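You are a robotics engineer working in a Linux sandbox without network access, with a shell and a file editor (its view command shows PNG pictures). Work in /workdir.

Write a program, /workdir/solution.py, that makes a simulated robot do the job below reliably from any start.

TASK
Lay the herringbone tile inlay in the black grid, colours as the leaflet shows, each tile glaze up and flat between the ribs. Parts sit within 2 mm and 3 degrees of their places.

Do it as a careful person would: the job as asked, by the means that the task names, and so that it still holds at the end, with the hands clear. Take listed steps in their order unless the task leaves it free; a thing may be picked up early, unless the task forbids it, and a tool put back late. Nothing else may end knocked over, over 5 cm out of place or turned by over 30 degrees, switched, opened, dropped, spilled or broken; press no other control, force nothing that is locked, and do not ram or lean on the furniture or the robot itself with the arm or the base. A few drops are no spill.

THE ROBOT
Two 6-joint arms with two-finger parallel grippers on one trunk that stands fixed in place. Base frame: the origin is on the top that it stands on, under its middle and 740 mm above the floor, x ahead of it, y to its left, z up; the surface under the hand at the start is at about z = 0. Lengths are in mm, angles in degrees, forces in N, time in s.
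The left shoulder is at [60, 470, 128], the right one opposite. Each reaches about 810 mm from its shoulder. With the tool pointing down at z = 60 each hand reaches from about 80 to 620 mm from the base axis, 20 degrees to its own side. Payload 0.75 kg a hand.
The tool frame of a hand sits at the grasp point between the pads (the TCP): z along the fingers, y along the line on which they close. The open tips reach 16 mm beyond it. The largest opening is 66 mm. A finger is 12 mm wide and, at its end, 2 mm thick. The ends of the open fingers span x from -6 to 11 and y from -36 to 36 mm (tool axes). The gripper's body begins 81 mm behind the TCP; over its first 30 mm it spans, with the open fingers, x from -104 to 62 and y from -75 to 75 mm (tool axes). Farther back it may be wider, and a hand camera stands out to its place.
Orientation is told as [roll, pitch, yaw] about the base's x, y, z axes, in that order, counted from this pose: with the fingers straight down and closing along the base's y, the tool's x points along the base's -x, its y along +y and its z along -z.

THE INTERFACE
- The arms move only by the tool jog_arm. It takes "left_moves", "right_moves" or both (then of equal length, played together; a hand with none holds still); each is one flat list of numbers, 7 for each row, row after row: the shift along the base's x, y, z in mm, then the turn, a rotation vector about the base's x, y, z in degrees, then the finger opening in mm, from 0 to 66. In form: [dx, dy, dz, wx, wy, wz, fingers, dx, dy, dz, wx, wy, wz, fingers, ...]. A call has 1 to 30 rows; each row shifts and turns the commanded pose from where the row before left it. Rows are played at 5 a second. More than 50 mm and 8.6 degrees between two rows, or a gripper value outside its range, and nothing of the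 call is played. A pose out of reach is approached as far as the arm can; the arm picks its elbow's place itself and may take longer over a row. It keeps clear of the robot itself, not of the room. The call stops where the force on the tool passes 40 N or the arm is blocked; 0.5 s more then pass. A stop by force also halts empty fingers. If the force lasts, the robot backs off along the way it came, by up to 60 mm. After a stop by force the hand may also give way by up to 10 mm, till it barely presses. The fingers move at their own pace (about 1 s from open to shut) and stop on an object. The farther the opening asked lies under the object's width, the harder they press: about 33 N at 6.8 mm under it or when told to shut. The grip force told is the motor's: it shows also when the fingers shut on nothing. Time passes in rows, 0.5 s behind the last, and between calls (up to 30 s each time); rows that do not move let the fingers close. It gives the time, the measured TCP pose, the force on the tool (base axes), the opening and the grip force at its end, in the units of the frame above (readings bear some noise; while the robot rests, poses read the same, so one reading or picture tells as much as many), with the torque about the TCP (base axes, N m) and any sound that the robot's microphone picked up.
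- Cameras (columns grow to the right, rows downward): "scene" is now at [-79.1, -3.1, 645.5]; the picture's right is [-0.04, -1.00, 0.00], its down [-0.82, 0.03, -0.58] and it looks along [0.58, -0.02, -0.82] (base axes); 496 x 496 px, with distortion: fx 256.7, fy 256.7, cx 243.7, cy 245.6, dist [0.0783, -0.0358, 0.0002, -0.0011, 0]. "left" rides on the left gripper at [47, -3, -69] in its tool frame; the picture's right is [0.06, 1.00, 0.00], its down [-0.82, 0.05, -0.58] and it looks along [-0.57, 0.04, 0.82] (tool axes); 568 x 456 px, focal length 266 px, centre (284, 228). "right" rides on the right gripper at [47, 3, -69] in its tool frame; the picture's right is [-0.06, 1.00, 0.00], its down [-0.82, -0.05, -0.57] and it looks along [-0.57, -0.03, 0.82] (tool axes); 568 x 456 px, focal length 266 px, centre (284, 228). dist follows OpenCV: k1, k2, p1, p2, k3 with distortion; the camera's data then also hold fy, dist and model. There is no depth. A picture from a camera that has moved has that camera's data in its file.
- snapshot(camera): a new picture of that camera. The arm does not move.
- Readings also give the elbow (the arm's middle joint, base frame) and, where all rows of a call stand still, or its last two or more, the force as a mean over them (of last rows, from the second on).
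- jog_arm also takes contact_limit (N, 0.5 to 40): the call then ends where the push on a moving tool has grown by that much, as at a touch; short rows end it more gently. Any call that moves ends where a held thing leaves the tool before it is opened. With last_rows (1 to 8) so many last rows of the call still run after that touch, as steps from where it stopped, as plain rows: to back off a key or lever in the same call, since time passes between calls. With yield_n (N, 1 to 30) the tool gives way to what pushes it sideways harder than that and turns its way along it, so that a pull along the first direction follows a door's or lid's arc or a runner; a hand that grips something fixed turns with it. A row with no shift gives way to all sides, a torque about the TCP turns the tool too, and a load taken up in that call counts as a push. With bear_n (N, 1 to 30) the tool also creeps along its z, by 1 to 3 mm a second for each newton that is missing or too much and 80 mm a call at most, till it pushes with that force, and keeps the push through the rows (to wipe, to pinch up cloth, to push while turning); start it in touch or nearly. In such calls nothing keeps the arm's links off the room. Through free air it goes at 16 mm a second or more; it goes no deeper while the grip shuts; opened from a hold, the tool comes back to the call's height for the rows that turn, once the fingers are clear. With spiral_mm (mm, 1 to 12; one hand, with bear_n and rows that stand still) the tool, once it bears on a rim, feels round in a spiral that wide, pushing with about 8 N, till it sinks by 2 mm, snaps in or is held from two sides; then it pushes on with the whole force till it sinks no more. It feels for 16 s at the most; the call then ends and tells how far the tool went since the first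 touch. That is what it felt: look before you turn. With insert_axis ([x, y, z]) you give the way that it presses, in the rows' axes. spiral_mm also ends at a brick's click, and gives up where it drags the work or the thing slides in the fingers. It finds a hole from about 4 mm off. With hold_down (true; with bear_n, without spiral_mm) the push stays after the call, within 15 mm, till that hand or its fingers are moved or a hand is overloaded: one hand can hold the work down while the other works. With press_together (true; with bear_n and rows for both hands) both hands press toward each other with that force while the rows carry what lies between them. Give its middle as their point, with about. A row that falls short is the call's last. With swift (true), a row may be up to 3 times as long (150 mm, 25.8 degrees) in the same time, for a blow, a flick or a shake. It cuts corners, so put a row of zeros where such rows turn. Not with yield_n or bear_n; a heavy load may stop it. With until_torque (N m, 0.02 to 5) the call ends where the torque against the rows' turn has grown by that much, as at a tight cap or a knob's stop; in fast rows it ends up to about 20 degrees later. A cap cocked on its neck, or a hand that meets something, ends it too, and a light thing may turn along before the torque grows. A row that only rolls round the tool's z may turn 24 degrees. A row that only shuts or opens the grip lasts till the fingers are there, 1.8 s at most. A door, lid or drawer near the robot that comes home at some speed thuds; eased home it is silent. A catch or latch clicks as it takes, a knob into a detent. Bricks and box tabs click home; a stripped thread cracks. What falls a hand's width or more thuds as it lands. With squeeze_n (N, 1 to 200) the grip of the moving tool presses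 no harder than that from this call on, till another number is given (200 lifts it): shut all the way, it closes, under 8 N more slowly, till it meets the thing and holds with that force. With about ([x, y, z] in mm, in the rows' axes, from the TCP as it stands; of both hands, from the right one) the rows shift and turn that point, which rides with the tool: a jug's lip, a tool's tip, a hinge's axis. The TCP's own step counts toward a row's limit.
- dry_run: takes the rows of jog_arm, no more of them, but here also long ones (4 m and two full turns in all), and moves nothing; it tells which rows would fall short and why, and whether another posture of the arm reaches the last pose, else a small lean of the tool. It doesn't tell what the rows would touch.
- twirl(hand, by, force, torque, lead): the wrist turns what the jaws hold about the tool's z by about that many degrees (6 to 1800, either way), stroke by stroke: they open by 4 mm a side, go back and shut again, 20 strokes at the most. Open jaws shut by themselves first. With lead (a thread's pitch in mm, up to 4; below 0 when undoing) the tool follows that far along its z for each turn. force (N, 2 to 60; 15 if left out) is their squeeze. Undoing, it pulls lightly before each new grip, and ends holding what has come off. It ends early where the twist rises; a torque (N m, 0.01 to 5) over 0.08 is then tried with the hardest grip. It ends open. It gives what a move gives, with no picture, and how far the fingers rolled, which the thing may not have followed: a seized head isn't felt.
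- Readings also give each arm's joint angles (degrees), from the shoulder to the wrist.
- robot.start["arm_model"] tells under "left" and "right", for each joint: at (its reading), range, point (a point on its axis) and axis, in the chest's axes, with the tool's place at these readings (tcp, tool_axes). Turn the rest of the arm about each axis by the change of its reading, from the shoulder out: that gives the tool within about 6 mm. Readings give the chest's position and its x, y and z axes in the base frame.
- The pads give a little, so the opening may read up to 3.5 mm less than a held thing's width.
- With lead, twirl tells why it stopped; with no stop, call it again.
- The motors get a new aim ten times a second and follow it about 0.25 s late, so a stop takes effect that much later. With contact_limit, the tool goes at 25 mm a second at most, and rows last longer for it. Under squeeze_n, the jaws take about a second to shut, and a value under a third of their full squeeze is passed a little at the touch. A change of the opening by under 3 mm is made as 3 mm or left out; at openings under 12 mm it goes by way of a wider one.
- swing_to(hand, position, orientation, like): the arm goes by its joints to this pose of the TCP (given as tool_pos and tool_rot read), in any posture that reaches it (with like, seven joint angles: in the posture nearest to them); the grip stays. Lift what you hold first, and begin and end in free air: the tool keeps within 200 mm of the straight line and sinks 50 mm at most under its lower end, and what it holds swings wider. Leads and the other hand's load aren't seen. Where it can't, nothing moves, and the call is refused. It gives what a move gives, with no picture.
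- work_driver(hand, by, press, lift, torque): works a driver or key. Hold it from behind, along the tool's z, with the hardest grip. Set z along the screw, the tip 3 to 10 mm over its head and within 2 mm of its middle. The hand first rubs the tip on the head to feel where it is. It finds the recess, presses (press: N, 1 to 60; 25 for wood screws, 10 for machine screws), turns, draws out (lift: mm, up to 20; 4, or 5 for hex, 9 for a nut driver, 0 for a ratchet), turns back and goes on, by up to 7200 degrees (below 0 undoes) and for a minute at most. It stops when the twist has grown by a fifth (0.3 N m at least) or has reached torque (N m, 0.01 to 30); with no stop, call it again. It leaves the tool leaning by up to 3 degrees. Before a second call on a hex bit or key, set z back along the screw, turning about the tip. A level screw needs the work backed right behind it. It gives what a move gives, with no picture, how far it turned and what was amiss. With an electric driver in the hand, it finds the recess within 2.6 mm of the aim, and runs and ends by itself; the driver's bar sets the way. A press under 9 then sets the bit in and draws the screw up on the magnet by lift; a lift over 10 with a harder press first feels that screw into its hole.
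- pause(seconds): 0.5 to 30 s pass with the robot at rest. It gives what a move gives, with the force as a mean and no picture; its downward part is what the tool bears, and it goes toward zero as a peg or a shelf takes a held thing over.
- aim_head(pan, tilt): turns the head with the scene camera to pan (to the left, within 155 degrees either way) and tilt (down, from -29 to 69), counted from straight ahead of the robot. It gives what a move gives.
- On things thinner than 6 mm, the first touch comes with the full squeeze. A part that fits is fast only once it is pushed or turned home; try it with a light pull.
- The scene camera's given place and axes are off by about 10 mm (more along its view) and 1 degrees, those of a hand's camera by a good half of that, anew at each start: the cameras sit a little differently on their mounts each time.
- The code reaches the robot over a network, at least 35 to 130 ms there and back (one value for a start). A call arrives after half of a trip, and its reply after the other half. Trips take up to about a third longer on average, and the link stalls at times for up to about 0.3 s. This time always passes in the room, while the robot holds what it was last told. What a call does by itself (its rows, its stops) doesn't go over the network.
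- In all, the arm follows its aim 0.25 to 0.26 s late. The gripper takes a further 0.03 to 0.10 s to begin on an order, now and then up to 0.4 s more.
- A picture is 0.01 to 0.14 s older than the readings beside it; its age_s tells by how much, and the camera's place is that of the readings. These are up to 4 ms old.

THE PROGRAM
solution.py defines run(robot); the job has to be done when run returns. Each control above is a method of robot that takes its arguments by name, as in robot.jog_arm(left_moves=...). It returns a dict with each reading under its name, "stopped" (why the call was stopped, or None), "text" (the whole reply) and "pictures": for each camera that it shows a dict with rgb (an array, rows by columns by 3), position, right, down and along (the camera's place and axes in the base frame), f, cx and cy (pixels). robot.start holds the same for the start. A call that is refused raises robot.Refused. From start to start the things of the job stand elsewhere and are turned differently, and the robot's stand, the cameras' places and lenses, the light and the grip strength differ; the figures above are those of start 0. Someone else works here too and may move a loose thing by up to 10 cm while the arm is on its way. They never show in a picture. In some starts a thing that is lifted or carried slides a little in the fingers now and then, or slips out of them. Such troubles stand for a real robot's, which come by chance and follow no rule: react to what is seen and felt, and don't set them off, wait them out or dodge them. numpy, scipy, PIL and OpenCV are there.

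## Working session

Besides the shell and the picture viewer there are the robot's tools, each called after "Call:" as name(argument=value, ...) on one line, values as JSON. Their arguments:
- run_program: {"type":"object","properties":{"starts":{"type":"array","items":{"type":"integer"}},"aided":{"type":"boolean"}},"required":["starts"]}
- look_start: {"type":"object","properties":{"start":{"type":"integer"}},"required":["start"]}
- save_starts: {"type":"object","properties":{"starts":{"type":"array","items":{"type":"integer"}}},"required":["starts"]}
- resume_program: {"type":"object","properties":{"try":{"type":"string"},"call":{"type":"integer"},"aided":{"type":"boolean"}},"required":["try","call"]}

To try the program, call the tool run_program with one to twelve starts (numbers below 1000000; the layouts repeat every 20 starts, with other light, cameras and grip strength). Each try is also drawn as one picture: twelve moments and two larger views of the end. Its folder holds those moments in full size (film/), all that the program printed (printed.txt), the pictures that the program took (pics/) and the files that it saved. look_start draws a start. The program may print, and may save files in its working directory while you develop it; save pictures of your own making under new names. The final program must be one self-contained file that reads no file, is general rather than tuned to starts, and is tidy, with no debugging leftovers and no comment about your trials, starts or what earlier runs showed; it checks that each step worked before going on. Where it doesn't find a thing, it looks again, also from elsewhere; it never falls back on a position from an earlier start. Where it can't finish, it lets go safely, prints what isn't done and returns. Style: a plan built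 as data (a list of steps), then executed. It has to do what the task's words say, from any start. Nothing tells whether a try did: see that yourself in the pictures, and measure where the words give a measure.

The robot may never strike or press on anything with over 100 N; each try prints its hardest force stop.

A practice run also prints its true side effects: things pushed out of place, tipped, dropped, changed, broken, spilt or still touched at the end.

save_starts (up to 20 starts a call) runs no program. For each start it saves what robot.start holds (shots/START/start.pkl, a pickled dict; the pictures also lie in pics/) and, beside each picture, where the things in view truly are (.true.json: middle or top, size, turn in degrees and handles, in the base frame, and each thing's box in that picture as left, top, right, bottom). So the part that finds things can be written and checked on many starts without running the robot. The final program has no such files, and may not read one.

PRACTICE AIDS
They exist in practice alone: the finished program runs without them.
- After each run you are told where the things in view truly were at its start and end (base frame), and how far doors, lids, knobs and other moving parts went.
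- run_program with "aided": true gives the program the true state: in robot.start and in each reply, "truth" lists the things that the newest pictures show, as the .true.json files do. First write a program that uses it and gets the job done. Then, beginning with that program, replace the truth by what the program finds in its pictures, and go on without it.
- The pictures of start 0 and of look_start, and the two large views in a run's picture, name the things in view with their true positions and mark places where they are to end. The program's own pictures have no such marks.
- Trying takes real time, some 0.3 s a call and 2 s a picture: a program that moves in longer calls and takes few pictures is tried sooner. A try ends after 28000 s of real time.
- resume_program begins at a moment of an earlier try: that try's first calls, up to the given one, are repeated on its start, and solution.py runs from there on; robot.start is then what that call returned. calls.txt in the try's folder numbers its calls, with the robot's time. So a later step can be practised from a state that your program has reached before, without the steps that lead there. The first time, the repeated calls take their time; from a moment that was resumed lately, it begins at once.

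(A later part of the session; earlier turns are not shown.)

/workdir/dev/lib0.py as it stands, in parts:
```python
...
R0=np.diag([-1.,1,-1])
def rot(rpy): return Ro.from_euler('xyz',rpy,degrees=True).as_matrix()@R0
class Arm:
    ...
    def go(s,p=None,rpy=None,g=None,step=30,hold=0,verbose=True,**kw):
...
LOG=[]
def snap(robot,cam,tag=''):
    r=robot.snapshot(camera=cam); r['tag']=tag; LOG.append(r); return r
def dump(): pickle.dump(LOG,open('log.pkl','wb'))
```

View /workdir/dev/a.png

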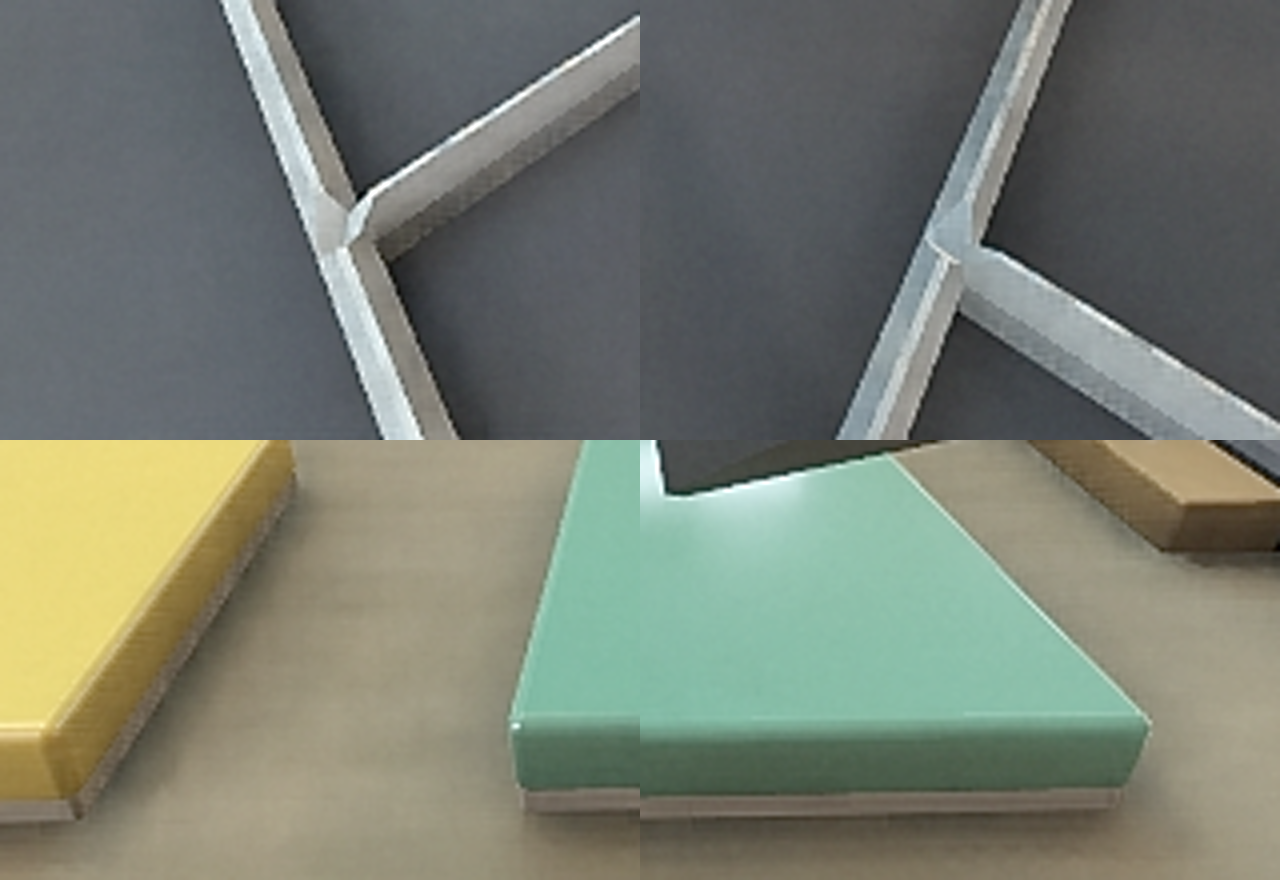

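```bash
cd /workdir && cat > dev/kin.py <<'E'
import numpy as np
from scipy.spatial.transform import Rotation as Ro
import cv2
IDX=[0,1,3,4,5,6]
def rv(v): return cv2.Rodrigues(np.asarray(v,float))[0]
def lg(R): return Ro.from_matrix(R).as_rotvec()
class Kin:
    def __init__(s,start,side):
        m=start['arm_model'][side]; c=np.array(start['chest position'])
        s.q0=np.radians(m['at'])[IDX]; s.P=np.array(m['point'])[IDX]+c; A=np.array(m['axis'])[IDX]; s.A=A/np.linalg.norm(A,axis=1)[:,None]
        s.t=np.array(m['tcp'])+c; u,_,vt=np.linalg.svd(np.array(m['tool_axes']).T); s.R=u@vt
        s.lim=np.radians(m['range'])[IDX]
    def fk(s,q,full=False):
        R=np.eye(3);t=np.zeros(3);P=[];A=[]
        for p,a,d in zip(s.P,s.A,q-s.q0):
            P.append(R@p+t);A.append(R@a); r=rv(a*d); t=t+R@(p-r@p); R=R@r
        p=R@s.t+t; P=np.array(P);A=np.array(A)
        J=np.vstack([np.cross(A,p-P).T,A.T])
        if full: return p,R@s.R,J,P,A
        return p,R@s.R,J
    def ik(s,p,R,q):
        q=q.copy()
        for i in range(40):
            a,B,J=s.fk(q); e=np.r_[p-a,lg(R@B.T)*200]; J=J*np.array([1,1,1,200,200,200])[:,None]
            if np.linalg.norm(e)<1e-3: break
            d=np.linalg.solve(J.T@J+np.eye(6)*10,J.T@e); q+=d/max(1,np.abs(d).max()/0.3)
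        return q
E
cat dev/kin.py dev/lib0.py > solution.py; cat >> solution.py <<'E'
def run(robot):
    L=Arm(robot,'left');R=Arm(robot,'right')
    st=dict(robot.start); st['tag']='start'; LOG.append(st)
    L.go([300,420,250],[0,0,0])
    R.go([350,-80,110],[0,0,0])
    K=Kin(robot.start,'right')
    q=K.ik(R.cp,R.cR,K.q0)
    def goq(qq,tag,hold=0):
        p,M,_=K.fk(qq)
        r=R.go(p,Ro.from_matrix(M@R0).as_euler('xyz',degrees=True),verbose=False,hold=hold); r['qc']=qq.copy(); r['tag']=tag; LOG.append(r)
    def pause(t,qq):
        r=robot.pause(seconds=t); r['qc']=qq.copy(); r['tag']='pause'; LOG.append(r)
    goq(q,'0')
    for t in (0.5,1,2,5): pause(t,q)
    sg=np.array([1,1,-1,1,1,1])
    for d in [1]*10+[-1]*16+[1]*12:
        q=q+np.radians(0.25)*d*sg; goq(q,'s')
    for t in (0.5,1,2,5): pause(t,q)
    for d in [-3,3,-3,3,-1.5,1.5,-1,1,-.5,.5]:
        q=q+np.radians(d)*sg; goq(q,'b'); goq(q,'h')
    dump()
E
cat > dev/an1.py <<'E'
import sys,pickle; sys.path.insert(0,'dev')
from kin import *; from lib0 import rot
np.set_printoptions(precision=2,suppress=True,linewidth=200,floatmode='fixed',sign=' ')
L=pickle.load(open(sys.argv[1]+'/log.pkl','rb')); K=Kin(L[0],'right')
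q00=None
for r in L[1:]:
    if 'qc' not in r: continue
    qr=np.radians(r['right_joint angles'])[IDX]
    q=K.ik(np.array(r['right_tool_pos']),rot(r['right_tool_rot']),qr)
    if q00 is None: q00=r['qc']
    J=K.fk(q)[2]; tau=J.T@np.r_[np.array(r['right_force'])/1000,r['right_ft_torque']]
    print(r['tag'][0],r['time_s'],'%.2f'%np.degrees(r['qc']-q00)[0],np.degrees(q-r['qc']),tau[:3])
E
```

```text
(no output)
```

Call:
run_program(starts=[0])

```text
start 0: the program ran to its end; ended at 74 s after 69 calls; force stops 0; side effects: none; picture: runs/003_start0/film.png
truly, at the start (base frame, mm): square inlay tile middle [435.0, 322.0, 18.0], turned -90.0 degrees; long inlay tile middle [416.0, 210.0, 18.0], turned -90.0 degrees; square inlay tile middle [344.0, -376.0, 18.0], turned -5.0 degrees; long inlay tile middle [497.0, -270.0, 18.0], turned -90.0 degrees; long inlay tile middle [254.0, -270.0, 18.0], turned -90.0 degrees; long inlay tile middle [335.0, 210.0, 18.0], turned -90.0 degrees; long inlay tile middle [335.0, -270.0, 18.0], turned -90.0 degrees; long inlay tile middle [254.0, 210.0, 18.0], turned -90.0 degrees; long inlay tile middle [497.0, 210.0, 18.0], turned -90.0 degrees; long inlay tile middle [416.0, -270.0, 18.0], turned -90.0 degrees; square inlay tile middle [335.0, 322.0, 18.0], turned -90.0 degrees; square inlay tile middle [435.0, -401.0, 18.0], turned 119.0 degrees; setting grid middle [385.0, -30.0, 17.0], turned -90.0 degrees; tile work board middle [375.0, -30.0, 10.0], turned -90.0 degrees; inlay leaflet middle [655.0, -30.0, 133.0], turned -90.0 degrees; drop cloth middle [478.0, -590.0, 25.0], its own corners [[558.0, -687.0, 7.0], [511.0, -593.0, 1.0], [560.0, -512.0, 40.0], [396.0, -586.0, 3.0]], 16%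 lying open
truly, at the end (base frame, mm): square inlay tile middle [435.0, 322.0, 18.0], turned -90.0 degrees; long inlay tile middle [416.0, 210.0, 18.0], turned -90.0 degrees; square inlay tile middle [344.0, -376.0, 18.0], turned -5.0 degrees; long inlay tile middle [497.0, -270.0, 18.0], turned -90.0 degrees; long inlay tile middle [254.0, -270.0, 18.0], turned -90.0 degrees; long inlay tile middle [335.0, 210.0, 18.0], turned -90.0 degrees; long inlay tile middle [335.0, -270.0, 18.0], turned -90.0 degrees; long inlay tile middle [254.0, 210.0, 18.0], turned -90.0 degrees; long inlay tile middle [497.0, 210.0, 18.0], turned -90.0 degrees; long inlay tile middle [416.0, -270.0, 18.0], turned -90.0 degrees; square inlay tile middle [335.0, 322.0, 18.0], turned -90.0 degrees; square inlay tile middle [435.0, -401.0, 18.0], turned 119.0 degrees; setting grid middle [385.0, -30.0, 17.0], turned -90.0 degrees; tile work board middle [375.0, -30.0, 10.0], turned -90.0 degrees; inlay leaflet middle [655.0, -30.0, 133.0], turned -90.0 degrees
t3.3 left cmd [300. 420. 250.] [0. 0. 0.] pos [301.3, 420.4, 258.0] [-0.7, -0.3, 0.2] F [3.5, -1.3, 1.3] gap 65.9 0.1 None
t5.5 right cmd [350. -80. 110.] [0. 0. 0.] pos [347.3, -86.9, 107.9] [-0.6, 0.3, 0.0] F [-3.4, -5.5, -1.1] gap 65.9 0.2 None
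```

```bash
cd /workdir && python3 dev/an1.py runs/003_start0
```

```text
0 6.2 0.00 [-0.18 -0.86  1.88 -0.10 -0.72 -0.16] [ 0.35  0.37  1.29]
p 7.3 0.00 [-0.21 -0.82  1.80 -0.04 -0.76 -0.20] [-0.15 -0.06  0.75]
p 8.8 0.00 [-0.18 -0.84  1.81 -0.12 -0.81 -0.15] [ 0.17 -0.14  0.62]
p 11.4 0.00 [-0.17 -0.76  1.69 -0.12 -0.76 -0.15] [ 0.21  0.17  0.76]
p 16.9 0.00 [-0.18 -0.78  1.74 -0.06 -0.87 -0.17] [-0.13  0.05  0.39]
s 17.7 0.25 [-0.23 -0.99  1.95 -0.31 -1.13 -0.01] [ 0.55  0.29  1.23]
s 18.5 0.50 [-0.31 -0.94  1.90 -0.17 -1.22 -0.17] [ 0.10  0.23  1.42]
s 19.3 0.75 [-0.15 -0.66  1.53 -0.33 -0.82 -0.04] [-0.01  0.24  1.51]
s 20.0 1.00 [-0.20 -0.65  1.64 -0.16 -0.91 -0.16] [ 0.00  1.18  2.30]
s 20.8 1.25 [-0.09 -0.80  1.69 -0.32 -1.00 -0.07] [ 0.11  0.43  1.46]
s 21.6 1.50 [-0.25 -0.77  1.58 -0.18 -1.03 -0.21] [ 0.16  0.66  1.90]
s 22.3 1.75 [-0.06 -0.70  1.42 -0.06 -0.84  0.02] [-0.11  0.78  2.02]
s 23.1 2.00 [-0.14 -0.79  1.55 -0.28 -0.99 -0.07] [-0.44  0.38  1.44]
s 23.9 2.25 [-0.12 -0.47  1.14 -0.41 -0.60  0.02] [ 0.23  0.59  1.90]
s 24.6 2.50 [-0.10 -0.64  1.37 -0.31 -0.71  0.08] [-0.18  1.08  2.34]
s 25.4 2.25 [ 0.14 -0.30  1.03 -0.23 -0.56  0.25] [ 0.58 -0.42 -0.57]
s 26.2 2.00 [ 0.27 -0.00  0.74  0.02 -0.31  0.39] [ 0.37  0.43  0.40]
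s 27.0 1.75 [ 0.21  0.30  0.42  0.05 -0.29  0.27] [ 0.08 -0.63 -1.51]
s 27.8 1.50 [ 0.18  0.48  0.47  0.07 -0.28  0.17] [-0.24 -0.27 -0.66]
s 28.6 1.25 [ 0.23  0.72  0.60  0.00 -0.49  0.27] [-0.23 -0.08 -1.50]
s 29.3 1.00 [ 0.36  0.95  0.48 -0.12 -0.35  0.36] [-0.30  0.11 -1.79]
s 30.1 0.75 [ 0.16  1.18  0.24  0.12 -0.09  0.27] [ 0.11  0.58 -0.58]
s 30.9 0.50 [ 0.07  1.18  0.19  0.31 -0.06  0.19] [ 0.09 -0.31 -1.90]
s 31.7 0.25 [ 0.05  1.01  0.52  0.14 -0.26  0.16] [ 0.23  0.31 -1.23]
s 32.7 0.00 [ 0.16  1.02  0.56  0.03 -0.44  0.24] [ 0.02  0.42 -1.12]
s 33.5 -0.25 [ 0.22  1.26  0.30  0.13 -0.15  0.24] [ 0.27  0.45 -0.83]
s 34.2 -0.50 [ 0.22  1.03  0.50 -0.01 -0.53  0.23] [-0.05 -0.07 -2.01]
s 35.0 -0.75 [ 0.24  1.18  0.39  0.01 -0.37  0.30] [-0.19  0.16 -1.10]
s 35.8 -1.00 [ 0.13  0.92  0.67 -0.04 -0.73  0.26] [-0.07 -0.45 -2.10]
s 36.6 -1.25 [ 0.28  1.00  0.40 -0.08 -0.27  0.37] [-0.15 -0.32 -1.61]
s 37.3 -1.50 [ 0.10  1.26  0.12  0.17 -0.00  0.18] [-0.51  0.18 -1.10]
s 38.1 -1.25 [-0.17  0.95  0.48 -0.08 -0.31  0.02] [ 0.19 -0.01 -1.61]
s 38.9 -1.00 [-0.06  0.65  0.76 -0.33 -0.52  0.23] [-0.28  0.63  0.09]
s 39.7 -0.75 [-0.08  0.41  0.99 -0.25 -0.52  0.13] [-0.14  0.52  0.54]
s 40.5 -0.50 [ 0.09  0.11  1.27 -0.50 -0.75  0.30] [ 0.11  0.61  0.88]
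s 41.3 -0.25 [-0.09 -0.12  1.33 -0.38 -0.81  0.05] [ 0.20  0.99  0.77]
s 42.1 0.00 [-0.07 -0.36  1.25 -0.33 -0.63  0.09] [-0.49  0.77  1.63]
s 43.0 0.25 [-0.14 -0.44  1.15 -0.18 -0.54  0.05] [-0.34  0.25  1.70]
s 43.7 0.50 [ 0.01 -0.67  1.35 -0.43 -0.76  0.20] [-0.21  0.35  1.22]
s 44.5 0.75 [-0.14 -0.74  1.46 -0.29 -0.90  0.06] [ 0.13  0.02  1.33]
s 45.3 1.00 [-0.10 -0.42  1.01 -0.36 -0.40  0.07] [-0.19  0.45  1.88]
s 46.0 1.25 [-0.17 -0.44  1.18 -0.21 -0.65  0.03] [-0.39  1.31  2.26]
s 46.8 1.50 [-0.04 -0.63  1.36 -0.46 -0.90  0.06] [-0.02  0.78  1.89]
p 47.9 1.50 [-0.03 -0.61  1.33 -0.46 -0.89  0.06] [-0.02  0.26  1.13]
p 49.4 1.50 [-0.02 -0.58  1.26 -0.46 -0.85  0.08] [-0.02  0.67  1.31]
p 52.0 1.50 [-0.00 -0.55  1.21 -0.46 -0.83  0.09] [ 0.24 -0.04  0.95]
p 57.5 1.50 [ 0.05 -0.50  1.08 -0.45 -0.76  0.15] [-0.17 -0.01  0.72]
b 58.5 -1.50 [ 0.01  0.93  0.36  0.07 -0.13  0.12] [ 0.04 -0.06 -1.82]
h 59.3 -1.50 [ 0.02  0.90  0.43  0.01 -0.09  0.15] [ 0.02 -0.31 -2.20]
b 60.2 1.50 [ 0.05 -0.73  1.37 -0.15 -0.73 -0.01] [ 0.74  0.56  1.85]
h 61.0 1.50 [ 0.07 -0.70  1.23 -0.15 -0.61  0.11] [ 0.10  0.32  1.69]
b 62.0 -1.50 [ 0.13  1.24 -0.25 -0.05  0.34  0.46] [-0.05 -0.33 -2.21]
h 62.7 -1.50 [ 0.12  1.22 -0.23 -0.05  0.34  0.35] [ 0.61 -0.14 -1.72]
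b 63.7 1.50 [ 0.00 -0.93  1.57 -0.32 -0.84 -0.02] [-0.27  0.60  1.86]
h 64.5 1.50 [ 0.02 -0.92  1.58 -0.32 -0.85 -0.01] [ 0.19  0.25  1.43]
b 65.2 -0.00 [ 0.10  0.51  0.30  0.07  0.10  0.28] [-0.18 -0.35 -1.79]
h 66.0 -0.00 [ 0.04  0.55  0.64 -0.01 -0.32  0.14] [-0.06 -0.57 -1.91]
b 66.8 1.50 [ 0.05 -0.67  1.32 -0.27 -0.57  0.01] [-0.00  0.45  1.87]
h 67.5 1.50 [ 0.02 -0.67  1.30 -0.13 -0.57 -0.05] [-0.52  0.35  1.77]
b 68.3 0.50 [ 0.28  0.36  0.28 -0.23  0.04  0.52] [-0.28  0.36 -0.41]
h 69.1 0.50 [ 0.26  0.35  0.28 -0.23  0.04  0.51] [-0.11 -0.10 -0.54]
b 69.8 1.50 [-0.08 -0.68  1.32 -0.37 -0.76  0.00] [ 0.32  0.24  1.38]
h 70.6 1.50 [-0.07 -0.62  1.24 -0.29 -0.69  0.00] [-0.17  0.58  1.33]
b 71.4 1.00 [ 0.19 -0.07  0.69 -0.02 -0.20  0.30] [-0.05 -0.08  0.02]
h 72.2 1.00 [ 0.15 -0.07  0.68 -0.02 -0.20  0.26] [-0.31  0.12  0.41]
b 72.9 1.50 [-0.18 -0.64  1.28 -0.15 -0.73 -0.04] [-0.10  0.52  1.65]
h 73.7 1.50 [-0.18 -0.62  1.23 -0.07 -0.64 -0.05] [ 0.08  0.29  1.46]
```

```bash
cd /workdir && sed -i 's/np.degrees(q-r\[.qc.\]),tau\[:3\])/np.degrees(q-r["qc"]),np.degrees(qr-q))/' dev/an1.py && python3 dev/an1.py runs/003_start0 | sed -n 1,24p
```

```text
0 6.2 0.00 [-0.18 -0.86  1.88 -0.10 -0.72 -0.16] [ 0.02  0.00 -0.02 -0.03  0.09  0.05]
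p 7.3 0.00 [-0.21 -0.82  1.80 -0.04 -0.76 -0.20] [ 0.04 -0.04  0.07 -0.10  0.03  0.09]
p 8.8 0.00 [-0.18 -0.84  1.81 -0.12 -0.81 -0.15] [ 0.01 -0.02  0.06 -0.01  0.08  0.04]
p 11.4 0.00 [-0.17 -0.76  1.69 -0.12 -0.76 -0.15] [ 0.01 -0.09  0.08 -0.01 -0.07  0.04]
p 16.9 0.00 [-0.18 -0.78  1.74 -0.06 -0.87 -0.17] [ 0.02  0.03  0.03 -0.07  0.04  0.06]
s 17.7 0.25 [-0.23 -0.99  1.95 -0.31 -1.13 -0.01] [ 0.01 -0.02 -0.04 -0.08  0.05 -0.05]
s 18.5 0.50 [-0.31 -0.94  1.90 -0.17 -1.22 -0.17] [ 0.04 -0.01  0.07  0.03 -0.01 -0.04]
s 19.3 0.75 [-0.15 -0.66  1.53 -0.33 -0.82 -0.04] [ 0.04 -0.04 -0.01  0.04  0.04 -0.03]
s 20.0 1.00 [-0.20 -0.65  1.64 -0.16 -0.91 -0.16] [ 0.03 -0.01  0.02  0.03 -0.02  0.05]
s 20.8 1.25 [-0.09 -0.80  1.69 -0.32 -1.00 -0.07] [-0.02 -0.01  0.13 -0.06 -0.08  0.01]
s 21.6 1.50 [-0.25 -0.77  1.58 -0.18 -1.03 -0.21] [-0.01  0.02  0.08  0.04 -0.00 -0.10]
s 22.3 1.75 [-0.06 -0.70  1.42 -0.06 -0.84  0.02] [ 0.05 -0.01 -0.01 -0.03  0.06  0.02]
s 23.1 2.00 [-0.14 -0.79  1.55 -0.28 -0.99 -0.07] [-0.02 -0.07  0.02  0.04 -0.04  0.06]
s 23.9 2.25 [-0.12 -0.47  1.14 -0.41 -0.60  0.02] [ 0.01 -0.03  0.08  0.02  0.02 -0.09]
s 24.6 2.50 [-0.10 -0.64  1.37 -0.31 -0.71  0.08] [-0.06 -0.02 -0.01 -0.03 -0.02 -0.10]
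s 25.4 2.25 [ 0.14 -0.30  1.03 -0.23 -0.56  0.25] [-0.05 -0.01 -0.02  0.04  0.08 -0.01]
s 26.2 2.00 [ 0.27 -0.00  0.74  0.02 -0.31  0.39] [-0.04 -0.05  0.02 -0.05  0.08 -0.00]
s 27.0 1.75 [ 0.21  0.30  0.42  0.05 -0.29  0.27] [-0.03 -0.11  0.09 -0.04 -0.09 -0.03]
s 27.8 1.50 [ 0.18  0.48  0.47  0.07 -0.28  0.17] [-0.04 -0.04 -0.00 -0.00  0.05  0.02]
s 28.6 1.25 [ 0.23  0.72  0.60  0.00 -0.49  0.27] [ 0.06 -0.03  0.02  0.01  0.01 -0.03]
s 29.3 1.00 [ 0.36  0.95  0.48 -0.12 -0.35  0.36] [-0.02 -0.01  0.09 -0.02 -0.08  0.02]
s 30.1 0.75 [ 0.16  1.18  0.24  0.12 -0.09  0.27] [ 0.03  0.02  0.07 -0.00 -0.09 -0.03]
s 30.9 0.50 [ 0.07  1.18  0.19  0.31 -0.06  0.19] [-0.03 -0.13  0.17 -0.04 -0.07 -0.01]
s 31.7 0.25 [ 0.05  1.01  0.52  0.14 -0.26  0.16] [ 0.04 -0.11  0.20 -0.02 -0.12 -0.02]
```

```bash
cd /workdir && cat dev/kin.py dev/lib0.py > solution.py; cat >> solution.py <<'E'
def run(robot):
    L=Arm(robot,'left');R=Arm(robot,'right')
    st=dict(robot.start); st['tag']='start'; LOG.append(st)
    L.go([300,420,250],[0,0,0])
    R.go([350,-80,110],[0,0,0])
    K=Kin(robot.start,'right')
    q=K.ik(R.cp,R.cR,K.q0)
    def goq(qq,tag,hold=0):
        p,M,_=K.fk(qq)
        r=R.go(p,Ro.from_matrix(M@R0).as_euler('xyz',degrees=True),verbose=False,hold=hold); r['qc']=qq.copy(); r['tag']=tag; r.pop('truth',0); LOG.append(r)
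    def pause(t,qq):
        r=robot.pause(seconds=t); r['qc']=qq.copy(); r['tag']='pause'; LOG.append(r)
    for i in range(8): goq(q,'0',hold=(i>4)*5)
    e=np.eye(6)
    for d in [1]*35+[-1]*25:
        q=q+np.radians(0.04)*d*e[0]; goq(q,'w')
    for d in [1]*15:
        q=q+np.radians(0.2)*d*e[0]; goq(q,'w')
    for d in [-1]*15:
        q=q+np.radians(0.2)*d*e[0]; goq(q,'w',hold=3)
    for d in [1,-1]*8:
        q=q+np.radians(1)*d*e[0]; goq(q,'w',hold=3)
    for d in [1]*12:
        q=q+np.radians(0.5)*d*e[5]; goq(q,'r')
    for d in [1]*40:
        q=q+np.radians(0.08)*d*(e[1]-e[2]); goq(q,'s')
    dump()
E
cat > dev/an2.py <<'E'
import sys,pickle; sys.path.insert(0,'dev')
from kin import *; from lib0 import rot
from plot import plot
L=pickle.load(open(sys.argv[1]+'/log.pkl','rb')); K=Kin(L[0],'right')
Q=[];C=[];T=[]
for r in L[1:]:
    if 'qc' not in r: continue
    qr=np.radians(r['right_joint angles'])[IDX]
    q=K.ik(np.array(r['right_tool_pos']),rot(r['right_tool_rot']),qr)
    Q.append(q);C.append(r['qc'])
Q=np.degrees(Q);C=np.degrees(C)
plot([[Q[:,j]-C[0,j],C[:,j]-C[0,j]] for j in (0,1,2,4,5)]+[[Q[:,0]-C[:,0]]],'dev/a.png')
E
cat > dev/plot.py <<'E'
import numpy as np,cv2
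COL=[(200,0,0),(0,0,220),(0,150,0),(0,140,200),(150,0,150),(0,0,0)]
def plot(panels,out,W=1300,H=170):
    im=np.full((H*len(panels),W,3),255,np.uint8)
    for k,ys in enumerate(panels):
        lo=min(np.nanmin(y) for y in ys);hi=max(np.nanmax(y) for y in ys)+1e-9
        cv2.line(im,(0,H*k),(W,H*k),(0,0,0))
        cv2.putText(im,'%.2f'%hi,(0,H*k+14),0,.4,(0,0,0));cv2.putText(im,'%.2f'%lo,(0,H*k+H-5),0,.4,(0,0,0))
        for c,y in zip(COL,ys):
            p=np.c_[45+np.arange(len(y))*(W-50)/len(y),H*k+H-8-(np.array(y)-lo)/(hi-lo)*(H-16)].astype(np.int32)
            cv2.polylines(im,[p],False,c,1,cv2.LINE_AA)
            for a in p: cv2.circle(im,tuple(map(int,a)),2,c,-1)
    cv2.imwrite(out,im)
E
```

```text
(no output)
```

Call:
run_program(starts=[0], aided=true)

```text
start 0: the program ran to its end; ended at 155 s after 168 calls; force stops 0; side effects: none; picture: runs/004_start0/film.png
truly, at the start (base frame, mm): square inlay tile middle [435.0, 322.0, 18.0], turned -90.0 degrees; long inlay tile middle [416.0, 210.0, 18.0], turned -90.0 degrees; square inlay tile middle [344.0, -376.0, 18.0], turned -5.0 degrees; long inlay tile middle [497.0, -270.0, 18.0], turned -90.0 degrees; long inlay tile middle [254.0, -270.0, 18.0], turned -90.0 degrees; long inlay tile middle [335.0, 210.0, 18.0], turned -90.0 degrees; long inlay tile middle [335.0, -270.0, 18.0], turned -90.0 degrees; long inlay tile middle [254.0, 210.0, 18.0], turned -90.0 degrees; long inlay tile middle [497.0, 210.0, 18.0], turned -90.0 degrees; long inlay tile middle [416.0, -270.0, 18.0], turned -90.0 degrees; square inlay tile middle [335.0, 322.0, 18.0], turned -90.0 degrees; square inlay tile middle [435.0, -401.0, 18.0], turned 119.0 degrees; setting grid middle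 [385.0, -30.0, 17.0], turned -90.0 degrees; tile work board middle [375.0, -30.0, 10.0], turned -90.0 degrees; inlay leaflet middle [655.0, -30.0, 133.0], turned -90.0 degrees; drop cloth middle [478.0, -590.0, 25.0], its own corners [[558.0, -687.0, 7.0], [511.0, -593.0, 1.0], [560.0, -512.0, 40.0], [396.0, -586.0, 3.0]], 16% lying open
truly, at the end (base frame, mm): square inlay tile middle [435.0, 322.0, 18.0], turned -90.0 degrees; long inlay tile middle [416.0, 210.0, 18.0], turned -90.0 degrees; square inlay tile middle [344.0, -376.0, 18.0], turned -5.0 degrees; long inlay tile middle [497.0, -270.0, 18.0], turned -90.0 degrees; long inlay tile middle [254.0, -270.0, 18.0], turned -90.0 degrees; long inlay tile middle [335.0, 210.0, 18.0], turned -90.0 degrees; long inlay tile middle [335.0, -270.0, 18.0], turned -90.0 degrees; long inlay tile middle [254.0, 210.0, 18.0], turned -90.0 degrees; long inlay tile middle [497.0, 210.0, 18.0], turned -90.0 degrees; long inlay tile middle [416.0, -270.0, 18.0], turned -90.0 degrees; square inlay tile middle [335.0, 322.0, 18.0], turned -90.0 degrees; square inlay tile middle [435.0, -401.0, 18.0], turned 119.0 degrees; setting grid middle [385.0, -30.0, 17.0], turned -90.0 degrees; tile work board middle [375.0, -30.0, 10.0], turned -90.0 degrees; inlay leaflet middle [655.0, -30.0, 133.0], turned -90.0 degrees
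t3.3 left cmd [300. 420. 250.] [0. 0. 0.] pos [301.3, 420.4, 258.0] [-0.7, -0.3, 0.2] F [3.5, -1.3, 1.3] gap 65.9 0.1 None
t5.5 right cmd [350. -80. 110.] [0. 0. 0.] pos [347.3, -86.9, 107.9] [-0.6, 0.3, 0.0] F [-3.4, -5.5, -1.1] gap 65.9 0.2 None
```

```bash
cd /workdir && python3 dev/an2.py runs/004_start0
```

```text
(no output)
```

View /workdir/dev/a.png

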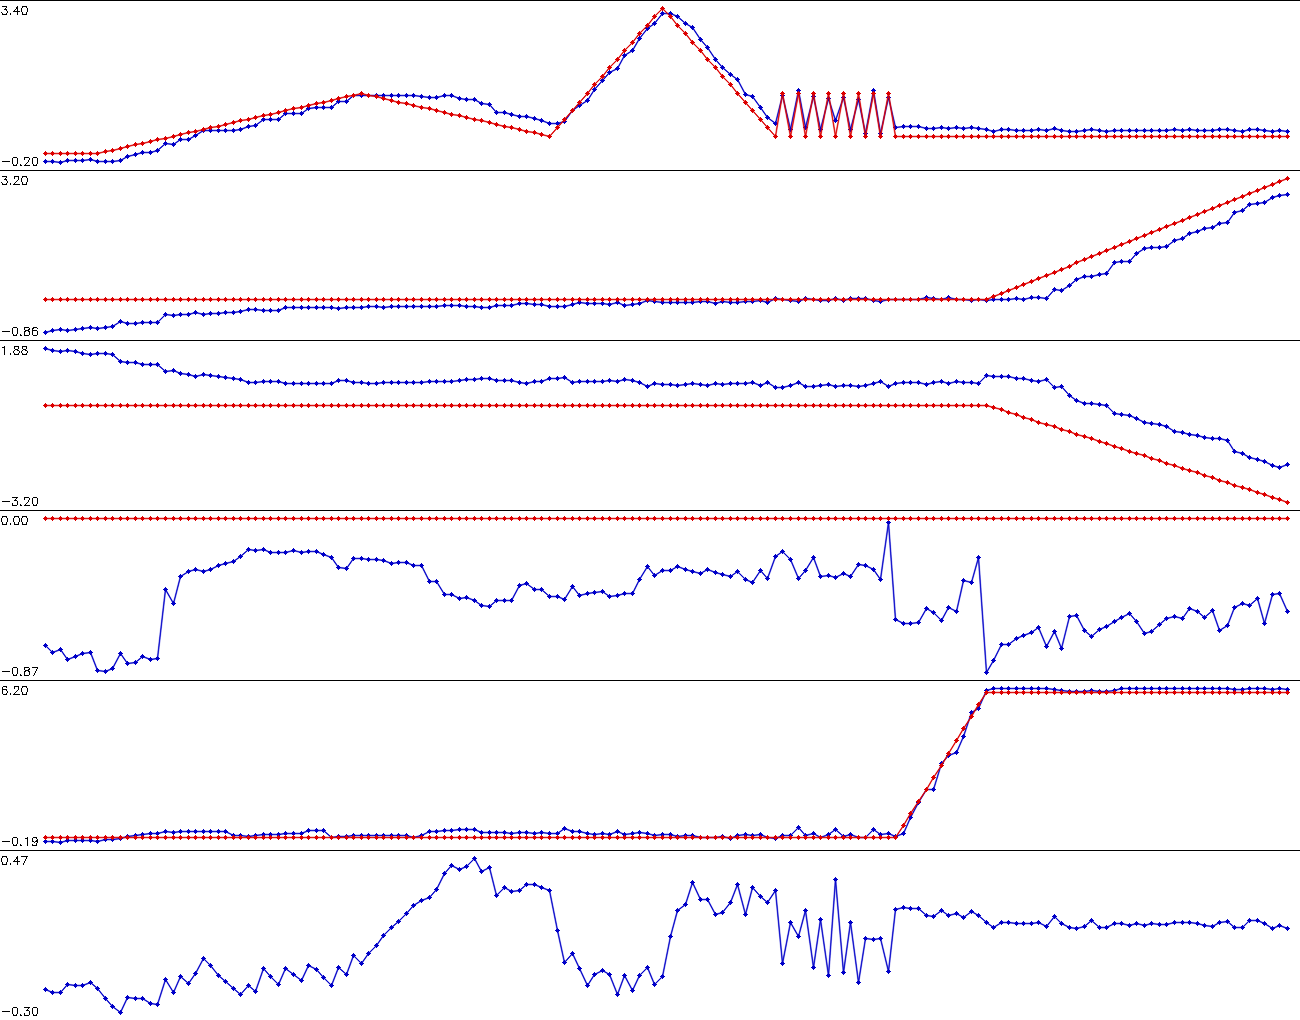

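```bash
cd /workdir
cat dev/kin.py dev/lib0.py > solution.py; cat >> solution.py <<'E'
def run(robot):
    A={'left':Arm(robot,'left'),'right':Arm(robot,'right')}
    st=dict(robot.start); st['tag']='start'; LOG.append(st)
    G=np.array([t for t in st['truth'] if t['name']=='setting grid'][0]['centre']); G[2]=0
    A['left'].go([250,450,250],[0,0,0],verbose=False);A['right'].go([250,-450,250],[0,0,0],verbose=False)
    snap(robot,'scene','scene')
    for h,s in (('left',1),('right',-1)):
        a=A[h]; K=Kin(st,h)
        def shot(p,lean,yaw,g,tag):
            p=G+np.array(p)*[1,s,1]; rpy=[0,-lean,-s*yaw]; M=rot(rpy)
            w=p-200*M[:,2]-K.P[1]
            if np.linalg.norm(w)>592:
                hz=np.linalg.norm(w[:2]); p[:2]-=w[:2]/hz*(hz-np.sqrt(592**2-w[2]**2))
            r=a.go(p,rpy,g,hold=4,verbose=False); r.pop('truth',0)
            r['pictures']=robot.snapshot(camera=h)['pictures']; r['tag']=tag; r['cp']=a.cp; r['cR']=a.cR; r['hand']=h; LOG.append(r)
        shot([-50,350,110],0,0,66,'tile')
        shot([-50,350,65],0,0,66,'tile')
        shot([50,350,65],0,0,66,'tile')
        shot([31,240,65],0,90,66,'tile')
        shot([-50,240,65],20,90,66,'tile')
        shot([-131,240,65],0,90,66,'tile')
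        shot([-80,30,190],0,0,66,'grid')
        shot([-80,60,120],0,45,66,'grid')
        shot([-78,78,70],0,90,50,'grid')
        shot([-26,26,70],15,90,30,'grid')
        shot([78,0,70],25,90,12,'grid')
        shot([78,104,70],0,90,0,'grid')
        shot([52,52,70],20,0,30,'grid')
        shot([0,104,70],0,0,50,'grid')
        shot([-52,52,70],0,0,66,'grid')
        shot([-52,52,80],-15,0,66,'grid')
        a.go([250,450*s,250],[0,0,0],verbose=False)
    dump()
E
```

```text
(no output)
```

Call:
run_program(starts=[0,1,2,8], aided=true)

```text
start 0: the program ran to its end; ended at 93 s after 69 calls; force stops 0; side effects: none; picture: runs/005_start0/film.png
truly, at the start (base frame, mm): square inlay tile middle [435.0, 322.0, 18.0], turned -90.0 degrees; long inlay tile middle [416.0, 210.0, 18.0], turned -90.0 degrees; square inlay tile middle [344.0, -376.0, 18.0], turned -5.0 degrees; long inlay tile middle [497.0, -270.0, 18.0], turned -90.0 degrees; long inlay tile middle [254.0, -270.0, 18.0], turned -90.0 degrees; long inlay tile middle [335.0, 210.0, 18.0], turned -90.0 degrees; long inlay tile middle [335.0, -270.0, 18.0], turned -90.0 degrees; long inlay tile middle [254.0, 210.0, 18.0], turned -90.0 degrees; long inlay tile middle [497.0, 210.0, 18.0], turned -90.0 degrees; long inlay tile middle [416.0, -270.0, 18.0], turned -90.0 degrees; square inlay tile middle [335.0, 322.0, 18.0], turned -90.0 degrees; square inlay tile middle [435.0, -401.0, 18.0], turned 119.0 degrees; setting grid middle [385.0, -30.0, 17.0], turned -90.0 degrees; tile work board middle [375.0, -30.0, 10.0], turned -90.0 degrees; inlay leaflet middle [655.0, -30.0, 133.0], turned -90.0 degrees; drop cloth middle [478.0, -590.0, 25.0], its own corners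 [[558.0, -687.0, 7.0], [511.0, -593.0, 1.0], [560.0, -512.0, 40.0], [396.0, -586.0, 3.0]], 16% lying open
truly, at the end (base frame, mm): square inlay tile middle [435.0, 322.0, 18.0], turned -90.0 degrees; long inlay tile middle [416.0, 210.0, 18.0], turned -90.0 degrees; square inlay tile middle [344.0, -376.0, 18.0], turned -5.0 degrees; long inlay tile middle [497.0, -270.0, 18.0], turned -90.0 degrees; long inlay tile middle [254.0, -270.0, 18.0], turned -90.0 degrees; long inlay tile middle [335.0, 210.0, 18.0], turned -90.0 degrees; long inlay tile middle [335.0, -270.0, 18.0], turned -90.0 degrees; long inlay tile middle [254.0, 210.0, 18.0], turned -90.0 degrees; long inlay tile middle [497.0, 210.0, 18.0], turned -90.0 degrees; long inlay tile middle [416.0, -270.0, 18.0], turned -90.0 degrees; square inlay tile middle [335.0, 322.0, 18.0], turned -90.0 degrees; square inlay tile middle [435.0, -401.0, 18.0], turned 119.0 degrees; drop cloth middle [478.0, -590.0, 25.0], its own corners [[558.0, -687.0, 7.0], [511.0, -593.0, 1.0], [560.0, -512.0, 40.0], [396.0, -586.0, 3.0]], 16% lying open

start 1: the program ran to its end; ended at 92 s after 69 calls; force stops 0; side effects: none; picture: runs/005_start1/film.png
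truly, at the start (base frame, mm): square inlay tile middle [435.0, 322.0, 18.0], turned -90.0 degrees; long inlay tile middle [416.0, 210.0, 18.0], turned -90.0 degrees; square inlay tile middle [336.0, -398.0, 18.0], turned -90.0 degrees; long inlay tile middle [497.0, -270.0, 18.0], turned -90.0 degrees; long inlay tile middle [254.0, -270.0, 18.0], turned -90.0 degrees; long inlay tile middle [335.0, 210.0, 18.0], turned -90.0 degrees; long inlay tile middle [335.0, -270.0, 18.0], turned -90.0 degrees; long inlay tile middle [254.0, 210.0, 18.0], turned -90.0 degrees; long inlay tile middle [497.0, 210.0, 18.0], turned -90.0 degrees; long inlay tile middle [416.0, -270.0, 18.0], turned -90.0 degrees; square inlay tile middle [335.0, 322.0, 18.0], turned -90.0 degrees; square inlay tile middle [441.0, -396.0, 18.0], turned 31.0 degrees; setting grid middle [385.0, -30.0, 17.0], turned -90.0 degrees; tile work board middle [375.0, -30.0, 10.0], turned -90.0 degrees; inlay leaflet middle [662.0, -31.0, 133.0], turned -90.0 degrees; drop cloth middle [478.0, -590.0, 25.0], its own corners [[558.0, -687.0, 7.0], [511.0, -593.0, 1.0], [560.0, -512.0, 40.0], [396.0, -586.0, 3.0]], 16% lying open
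truly, at the end (base frame, mm): square inlay tile middle [435.0, 322.0, 18.0], turned -90.0 degrees; long inlay tile middle [416.0, 210.0, 18.0], turned -90.0 degrees; square inlay tile middle [336.0, -398.0, 18.0], turned -90.0 degrees; long inlay tile middle [497.0, -270.0, 18.0], turned -90.0 degrees; long inlay tile middle [254.0, -270.0, 18.0], turned -90.0 degrees; long inlay tile middle [335.0, 210.0, 18.0], turned -90.0 degrees; long inlay tile middle [335.0, -270.0, 18.0], turned -90.0 degrees; long inlay tile middle [254.0, 210.0, 18.0], turned -90.0 degrees; long inlay tile middle [497.0, 210.0, 18.0], turned -90.0 degrees; long inlay tile middle [416.0, -270.0, 18.0], turned -90.0 degrees; square inlay tile middle [335.0, 322.0, 18.0], turned -90.0 degrees; square inlay tile middle [441.0, -396.0, 18.0], turned 31.0 degrees; drop cloth middle [478.0, -590.0, 25.0], its own corners [[558.0, -687.0, 7.0], [511.0, -593.0, 1.0], [560.0, -512.0, 40.0], [396.0, -586.0, 3.0]], 16% lying open

start 2: the program ran to its end; ended at 95 s after 69 calls; force stops 0; side effects: none; picture: runs/005_start2/film.png
truly, at the start (base frame, mm): square inlay tile middle [428.0, 260.0, 18.0], turned 79.0 degrees; long inlay tile middle [416.0, 160.0, 18.0], turned -90.0 degrees; square inlay tile middle [335.0, -432.0, 18.0], turned -90.0 degrees; long inlay tile middle [497.0, -320.0, 18.0], turned -90.0 degrees; long inlay tile middle [267.0, -332.0, 18.0], turned 89.0 degrees; long inlay tile middle [335.0, 160.0, 18.0], turned -90.0 degrees; long inlay tile middle [335.0, -320.0, 18.0], turned -90.0 degrees; long inlay tile middle [254.0, 160.0, 18.0], turned -90.0 degrees; long inlay tile middle [497.0, 160.0, 18.0], turned -90.0 degrees; long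 inlay tile middle [416.0, -320.0, 18.0], turned -90.0 degrees; square inlay tile middle [335.0, 272.0, 18.0], turned -90.0 degrees; square inlay tile middle [446.0, -454.0, 18.0], turned 51.0 degrees; setting grid middle [385.0, -80.0, 17.0], turned -90.0 degrees; tile work board middle [375.0, -80.0, 10.0], turned -90.0 degrees; inlay leaflet middle [657.0, -100.0, 133.0], turned -90.0 degrees
truly, at the end (base frame, mm): square inlay tile middle [428.0, 260.0, 18.0], turned 79.0 degrees; long inlay tile middle [416.0, 160.0, 18.0], turned -90.0 degrees; square inlay tile middle [335.0, -432.0, 18.0], turned -90.0 degrees; long inlay tile middle [497.0, -320.0, 18.0], turned -90.0 degrees; long inlay tile middle [267.0, -332.0, 18.0], turned 89.0 degrees; long inlay tile middle [335.0, 160.0, 18.0], turned -90.0 degrees; long inlay tile middle [335.0, -320.0, 18.0], turned -90.0 degrees; long inlay tile middle [254.0, 160.0, 18.0], turned -90.0 degrees; long inlay tile middle [497.0, 160.0, 18.0], turned -90.0 degrees; long inlay tile middle [416.0, -320.0, 18.0], turned -90.0 degrees; square inlay tile middle [335.0, 272.0, 18.0], turned -90.0 degrees; square inlay tile middle [446.0, -454.0, 18.0], turned 51.0 degrees; drop cloth middle [478.0, -640.0, 25.0], its own corners [[558.0, -737.0, 7.0], [511.0, -643.0, 1.0], [560.0, -562.0, 40.0], [396.0, -636.0, 3.0]], 16% lying open

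start 8: the program ran to its end; ended at 93 s after 69 calls; force stops 0; side effects: none; picture: runs/005_start8/film.png
truly, at the start (base frame, mm): square inlay tile middle [385.0, 372.0, 18.0], turned -90.0 degrees; long inlay tile middle [366.0, 260.0, 18.0], turned -90.0 degrees; square inlay tile middle [276.0, -346.0, 18.0], turned 162.0 degrees; long inlay tile middle [447.0, -220.0, 18.0], turned -90.0 degrees; long inlay tile middle [193.0, -233.0, 18.0], turned 118.0 degrees; long inlay tile middle [285.0, 260.0, 18.0], turned -90.0 degrees; long inlay tile middle [285.0, -220.0, 18.0], turned -90.0 degrees; long inlay tile middle [204.0, 260.0, 18.0], turned -90.0 degrees; long inlay tile middle [446.0, 246.0, 18.0], turned -115.0 degrees; long inlay tile middle [366.0, -220.0, 18.0], turned -90.0 degrees; square inlay tile middle [285.0, 372.0, 18.0], turned -90.0 degrees; square inlay tile middle [385.0, -332.0, 18.0], turned -90.0 degrees; setting grid middle [335.0, 20.0, 17.0], turned -90.0 degrees; tile work board middle [325.0, 20.0, 10.0], turned -90.0 degrees; inlay leaflet middle [605.0, 20.0, 133.0], turned -90.0 degrees; drop cloth middle [429.0, -539.0, 25.0], its own corners [[508.0, -636.0, 7.0], [461.0, -542.0, 1.0], [510.0, -462.0, 40.0], [346.0, -536.0, 3.0]], 16% lying open
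truly, at the end (base frame, mm): square inlay tile middle [385.0, 372.0, 18.0], turned -90.0 degrees; long inlay tile middle [366.0, 260.0, 18.0], turned -90.0 degrees; square inlay tile middle [276.0, -346.0, 18.0], turned 162.0 degrees; long inlay tile middle [447.0, -220.0, 18.0], turned -90.0 degrees; long inlay tile middle [193.0, -233.0, 18.0], turned 118.0 degrees; long inlay tile middle [285.0, 260.0, 18.0], turned -90.0 degrees; long inlay tile middle [285.0, -220.0, 18.0], turned -90.0 degrees; long inlay tile middle [204.0, 260.0, 18.0], turned -90.0 degrees; long inlay tile middle [446.0, 246.0, 18.0], turned -115.0 degrees; long inlay tile middle [366.0, -220.0, 18.0], turned -90.0 degrees; square inlay tile middle [285.0, 372.0, 18.0], turned -90.0 degrees; square inlay tile middle [385.0, -332.0, 18.0], turned -90.0 degrees; drop cloth middle [429.0, -539.0, 25.0], its own corners [[508.0, -636.0, 7.0], [461.0, -542.0, 1.0], [510.0, -462.0, 40.0], [346.0, -536.0, 3.0]], 16% lying open
```

```bash
cd /workdir && cat > dev/an3.py <<'E'
import sys,pickle; sys.path.insert(0,'dev')
from kin import *; from lib0 import rot
L=pickle.load(open(sys.argv[1]+'/log.pkl','rb'))
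tr=L[0]['truth']
G=np.array([t for t in tr if t['name']=='setting grid'][0]['centre']);G[2]=0
def proj(p,X):
    Y=(np.array(X)-p['position'])@np.array([p['right'],p['down'],p['along']]).T
    return Y[:,:2]/np.maximum(Y[:,2:],1)*p['f']+[p['cx'],p['cy']]
ims=[]
for r in [L[i] for i in (3,5,8,10,11,12,13,14,15)]:
    p=r['pictures'][r['hand']]; im=p['rgb'][...,::-1].copy()
    def poly(X,c):
        X=np.array(X); X=np.vstack([np.linspace(a,b,20) for a,b in zip(X,np.roll(X,1,0))])
        for u in proj(p,X): cv2.circle(im,tuple(np.clip(u,-999,999).astype(int).tolist()),1,c,-1)
    for t in tr:
        if 'inlay tile' in t['name'] or 'grid' in t['name']:
            R=rv([0,0,np.radians(t['yaw'])]); poly(np.array([[1,1,1],[1,-1,1],[-1,-1,1],[-1,1,1]])*t['size']@R.T/2+t['centre'],(0,0,255))
    poly(G+np.array([[0,-26,19],[0,78,19],[-52,78,19],[-52,-26,19]]),(0,255,0))
    ims.append(im)
cv2.imwrite('dev/a.png',cv2.resize(np.vstack([np.hstack(ims[k:k+3]) for k in (0,3,6)]),None,fx=.85,fy=.85,interpolation=cv2.INTER_AREA))
E
python3 dev/an3.py runs/005_start1
```

```text
(no output)
```

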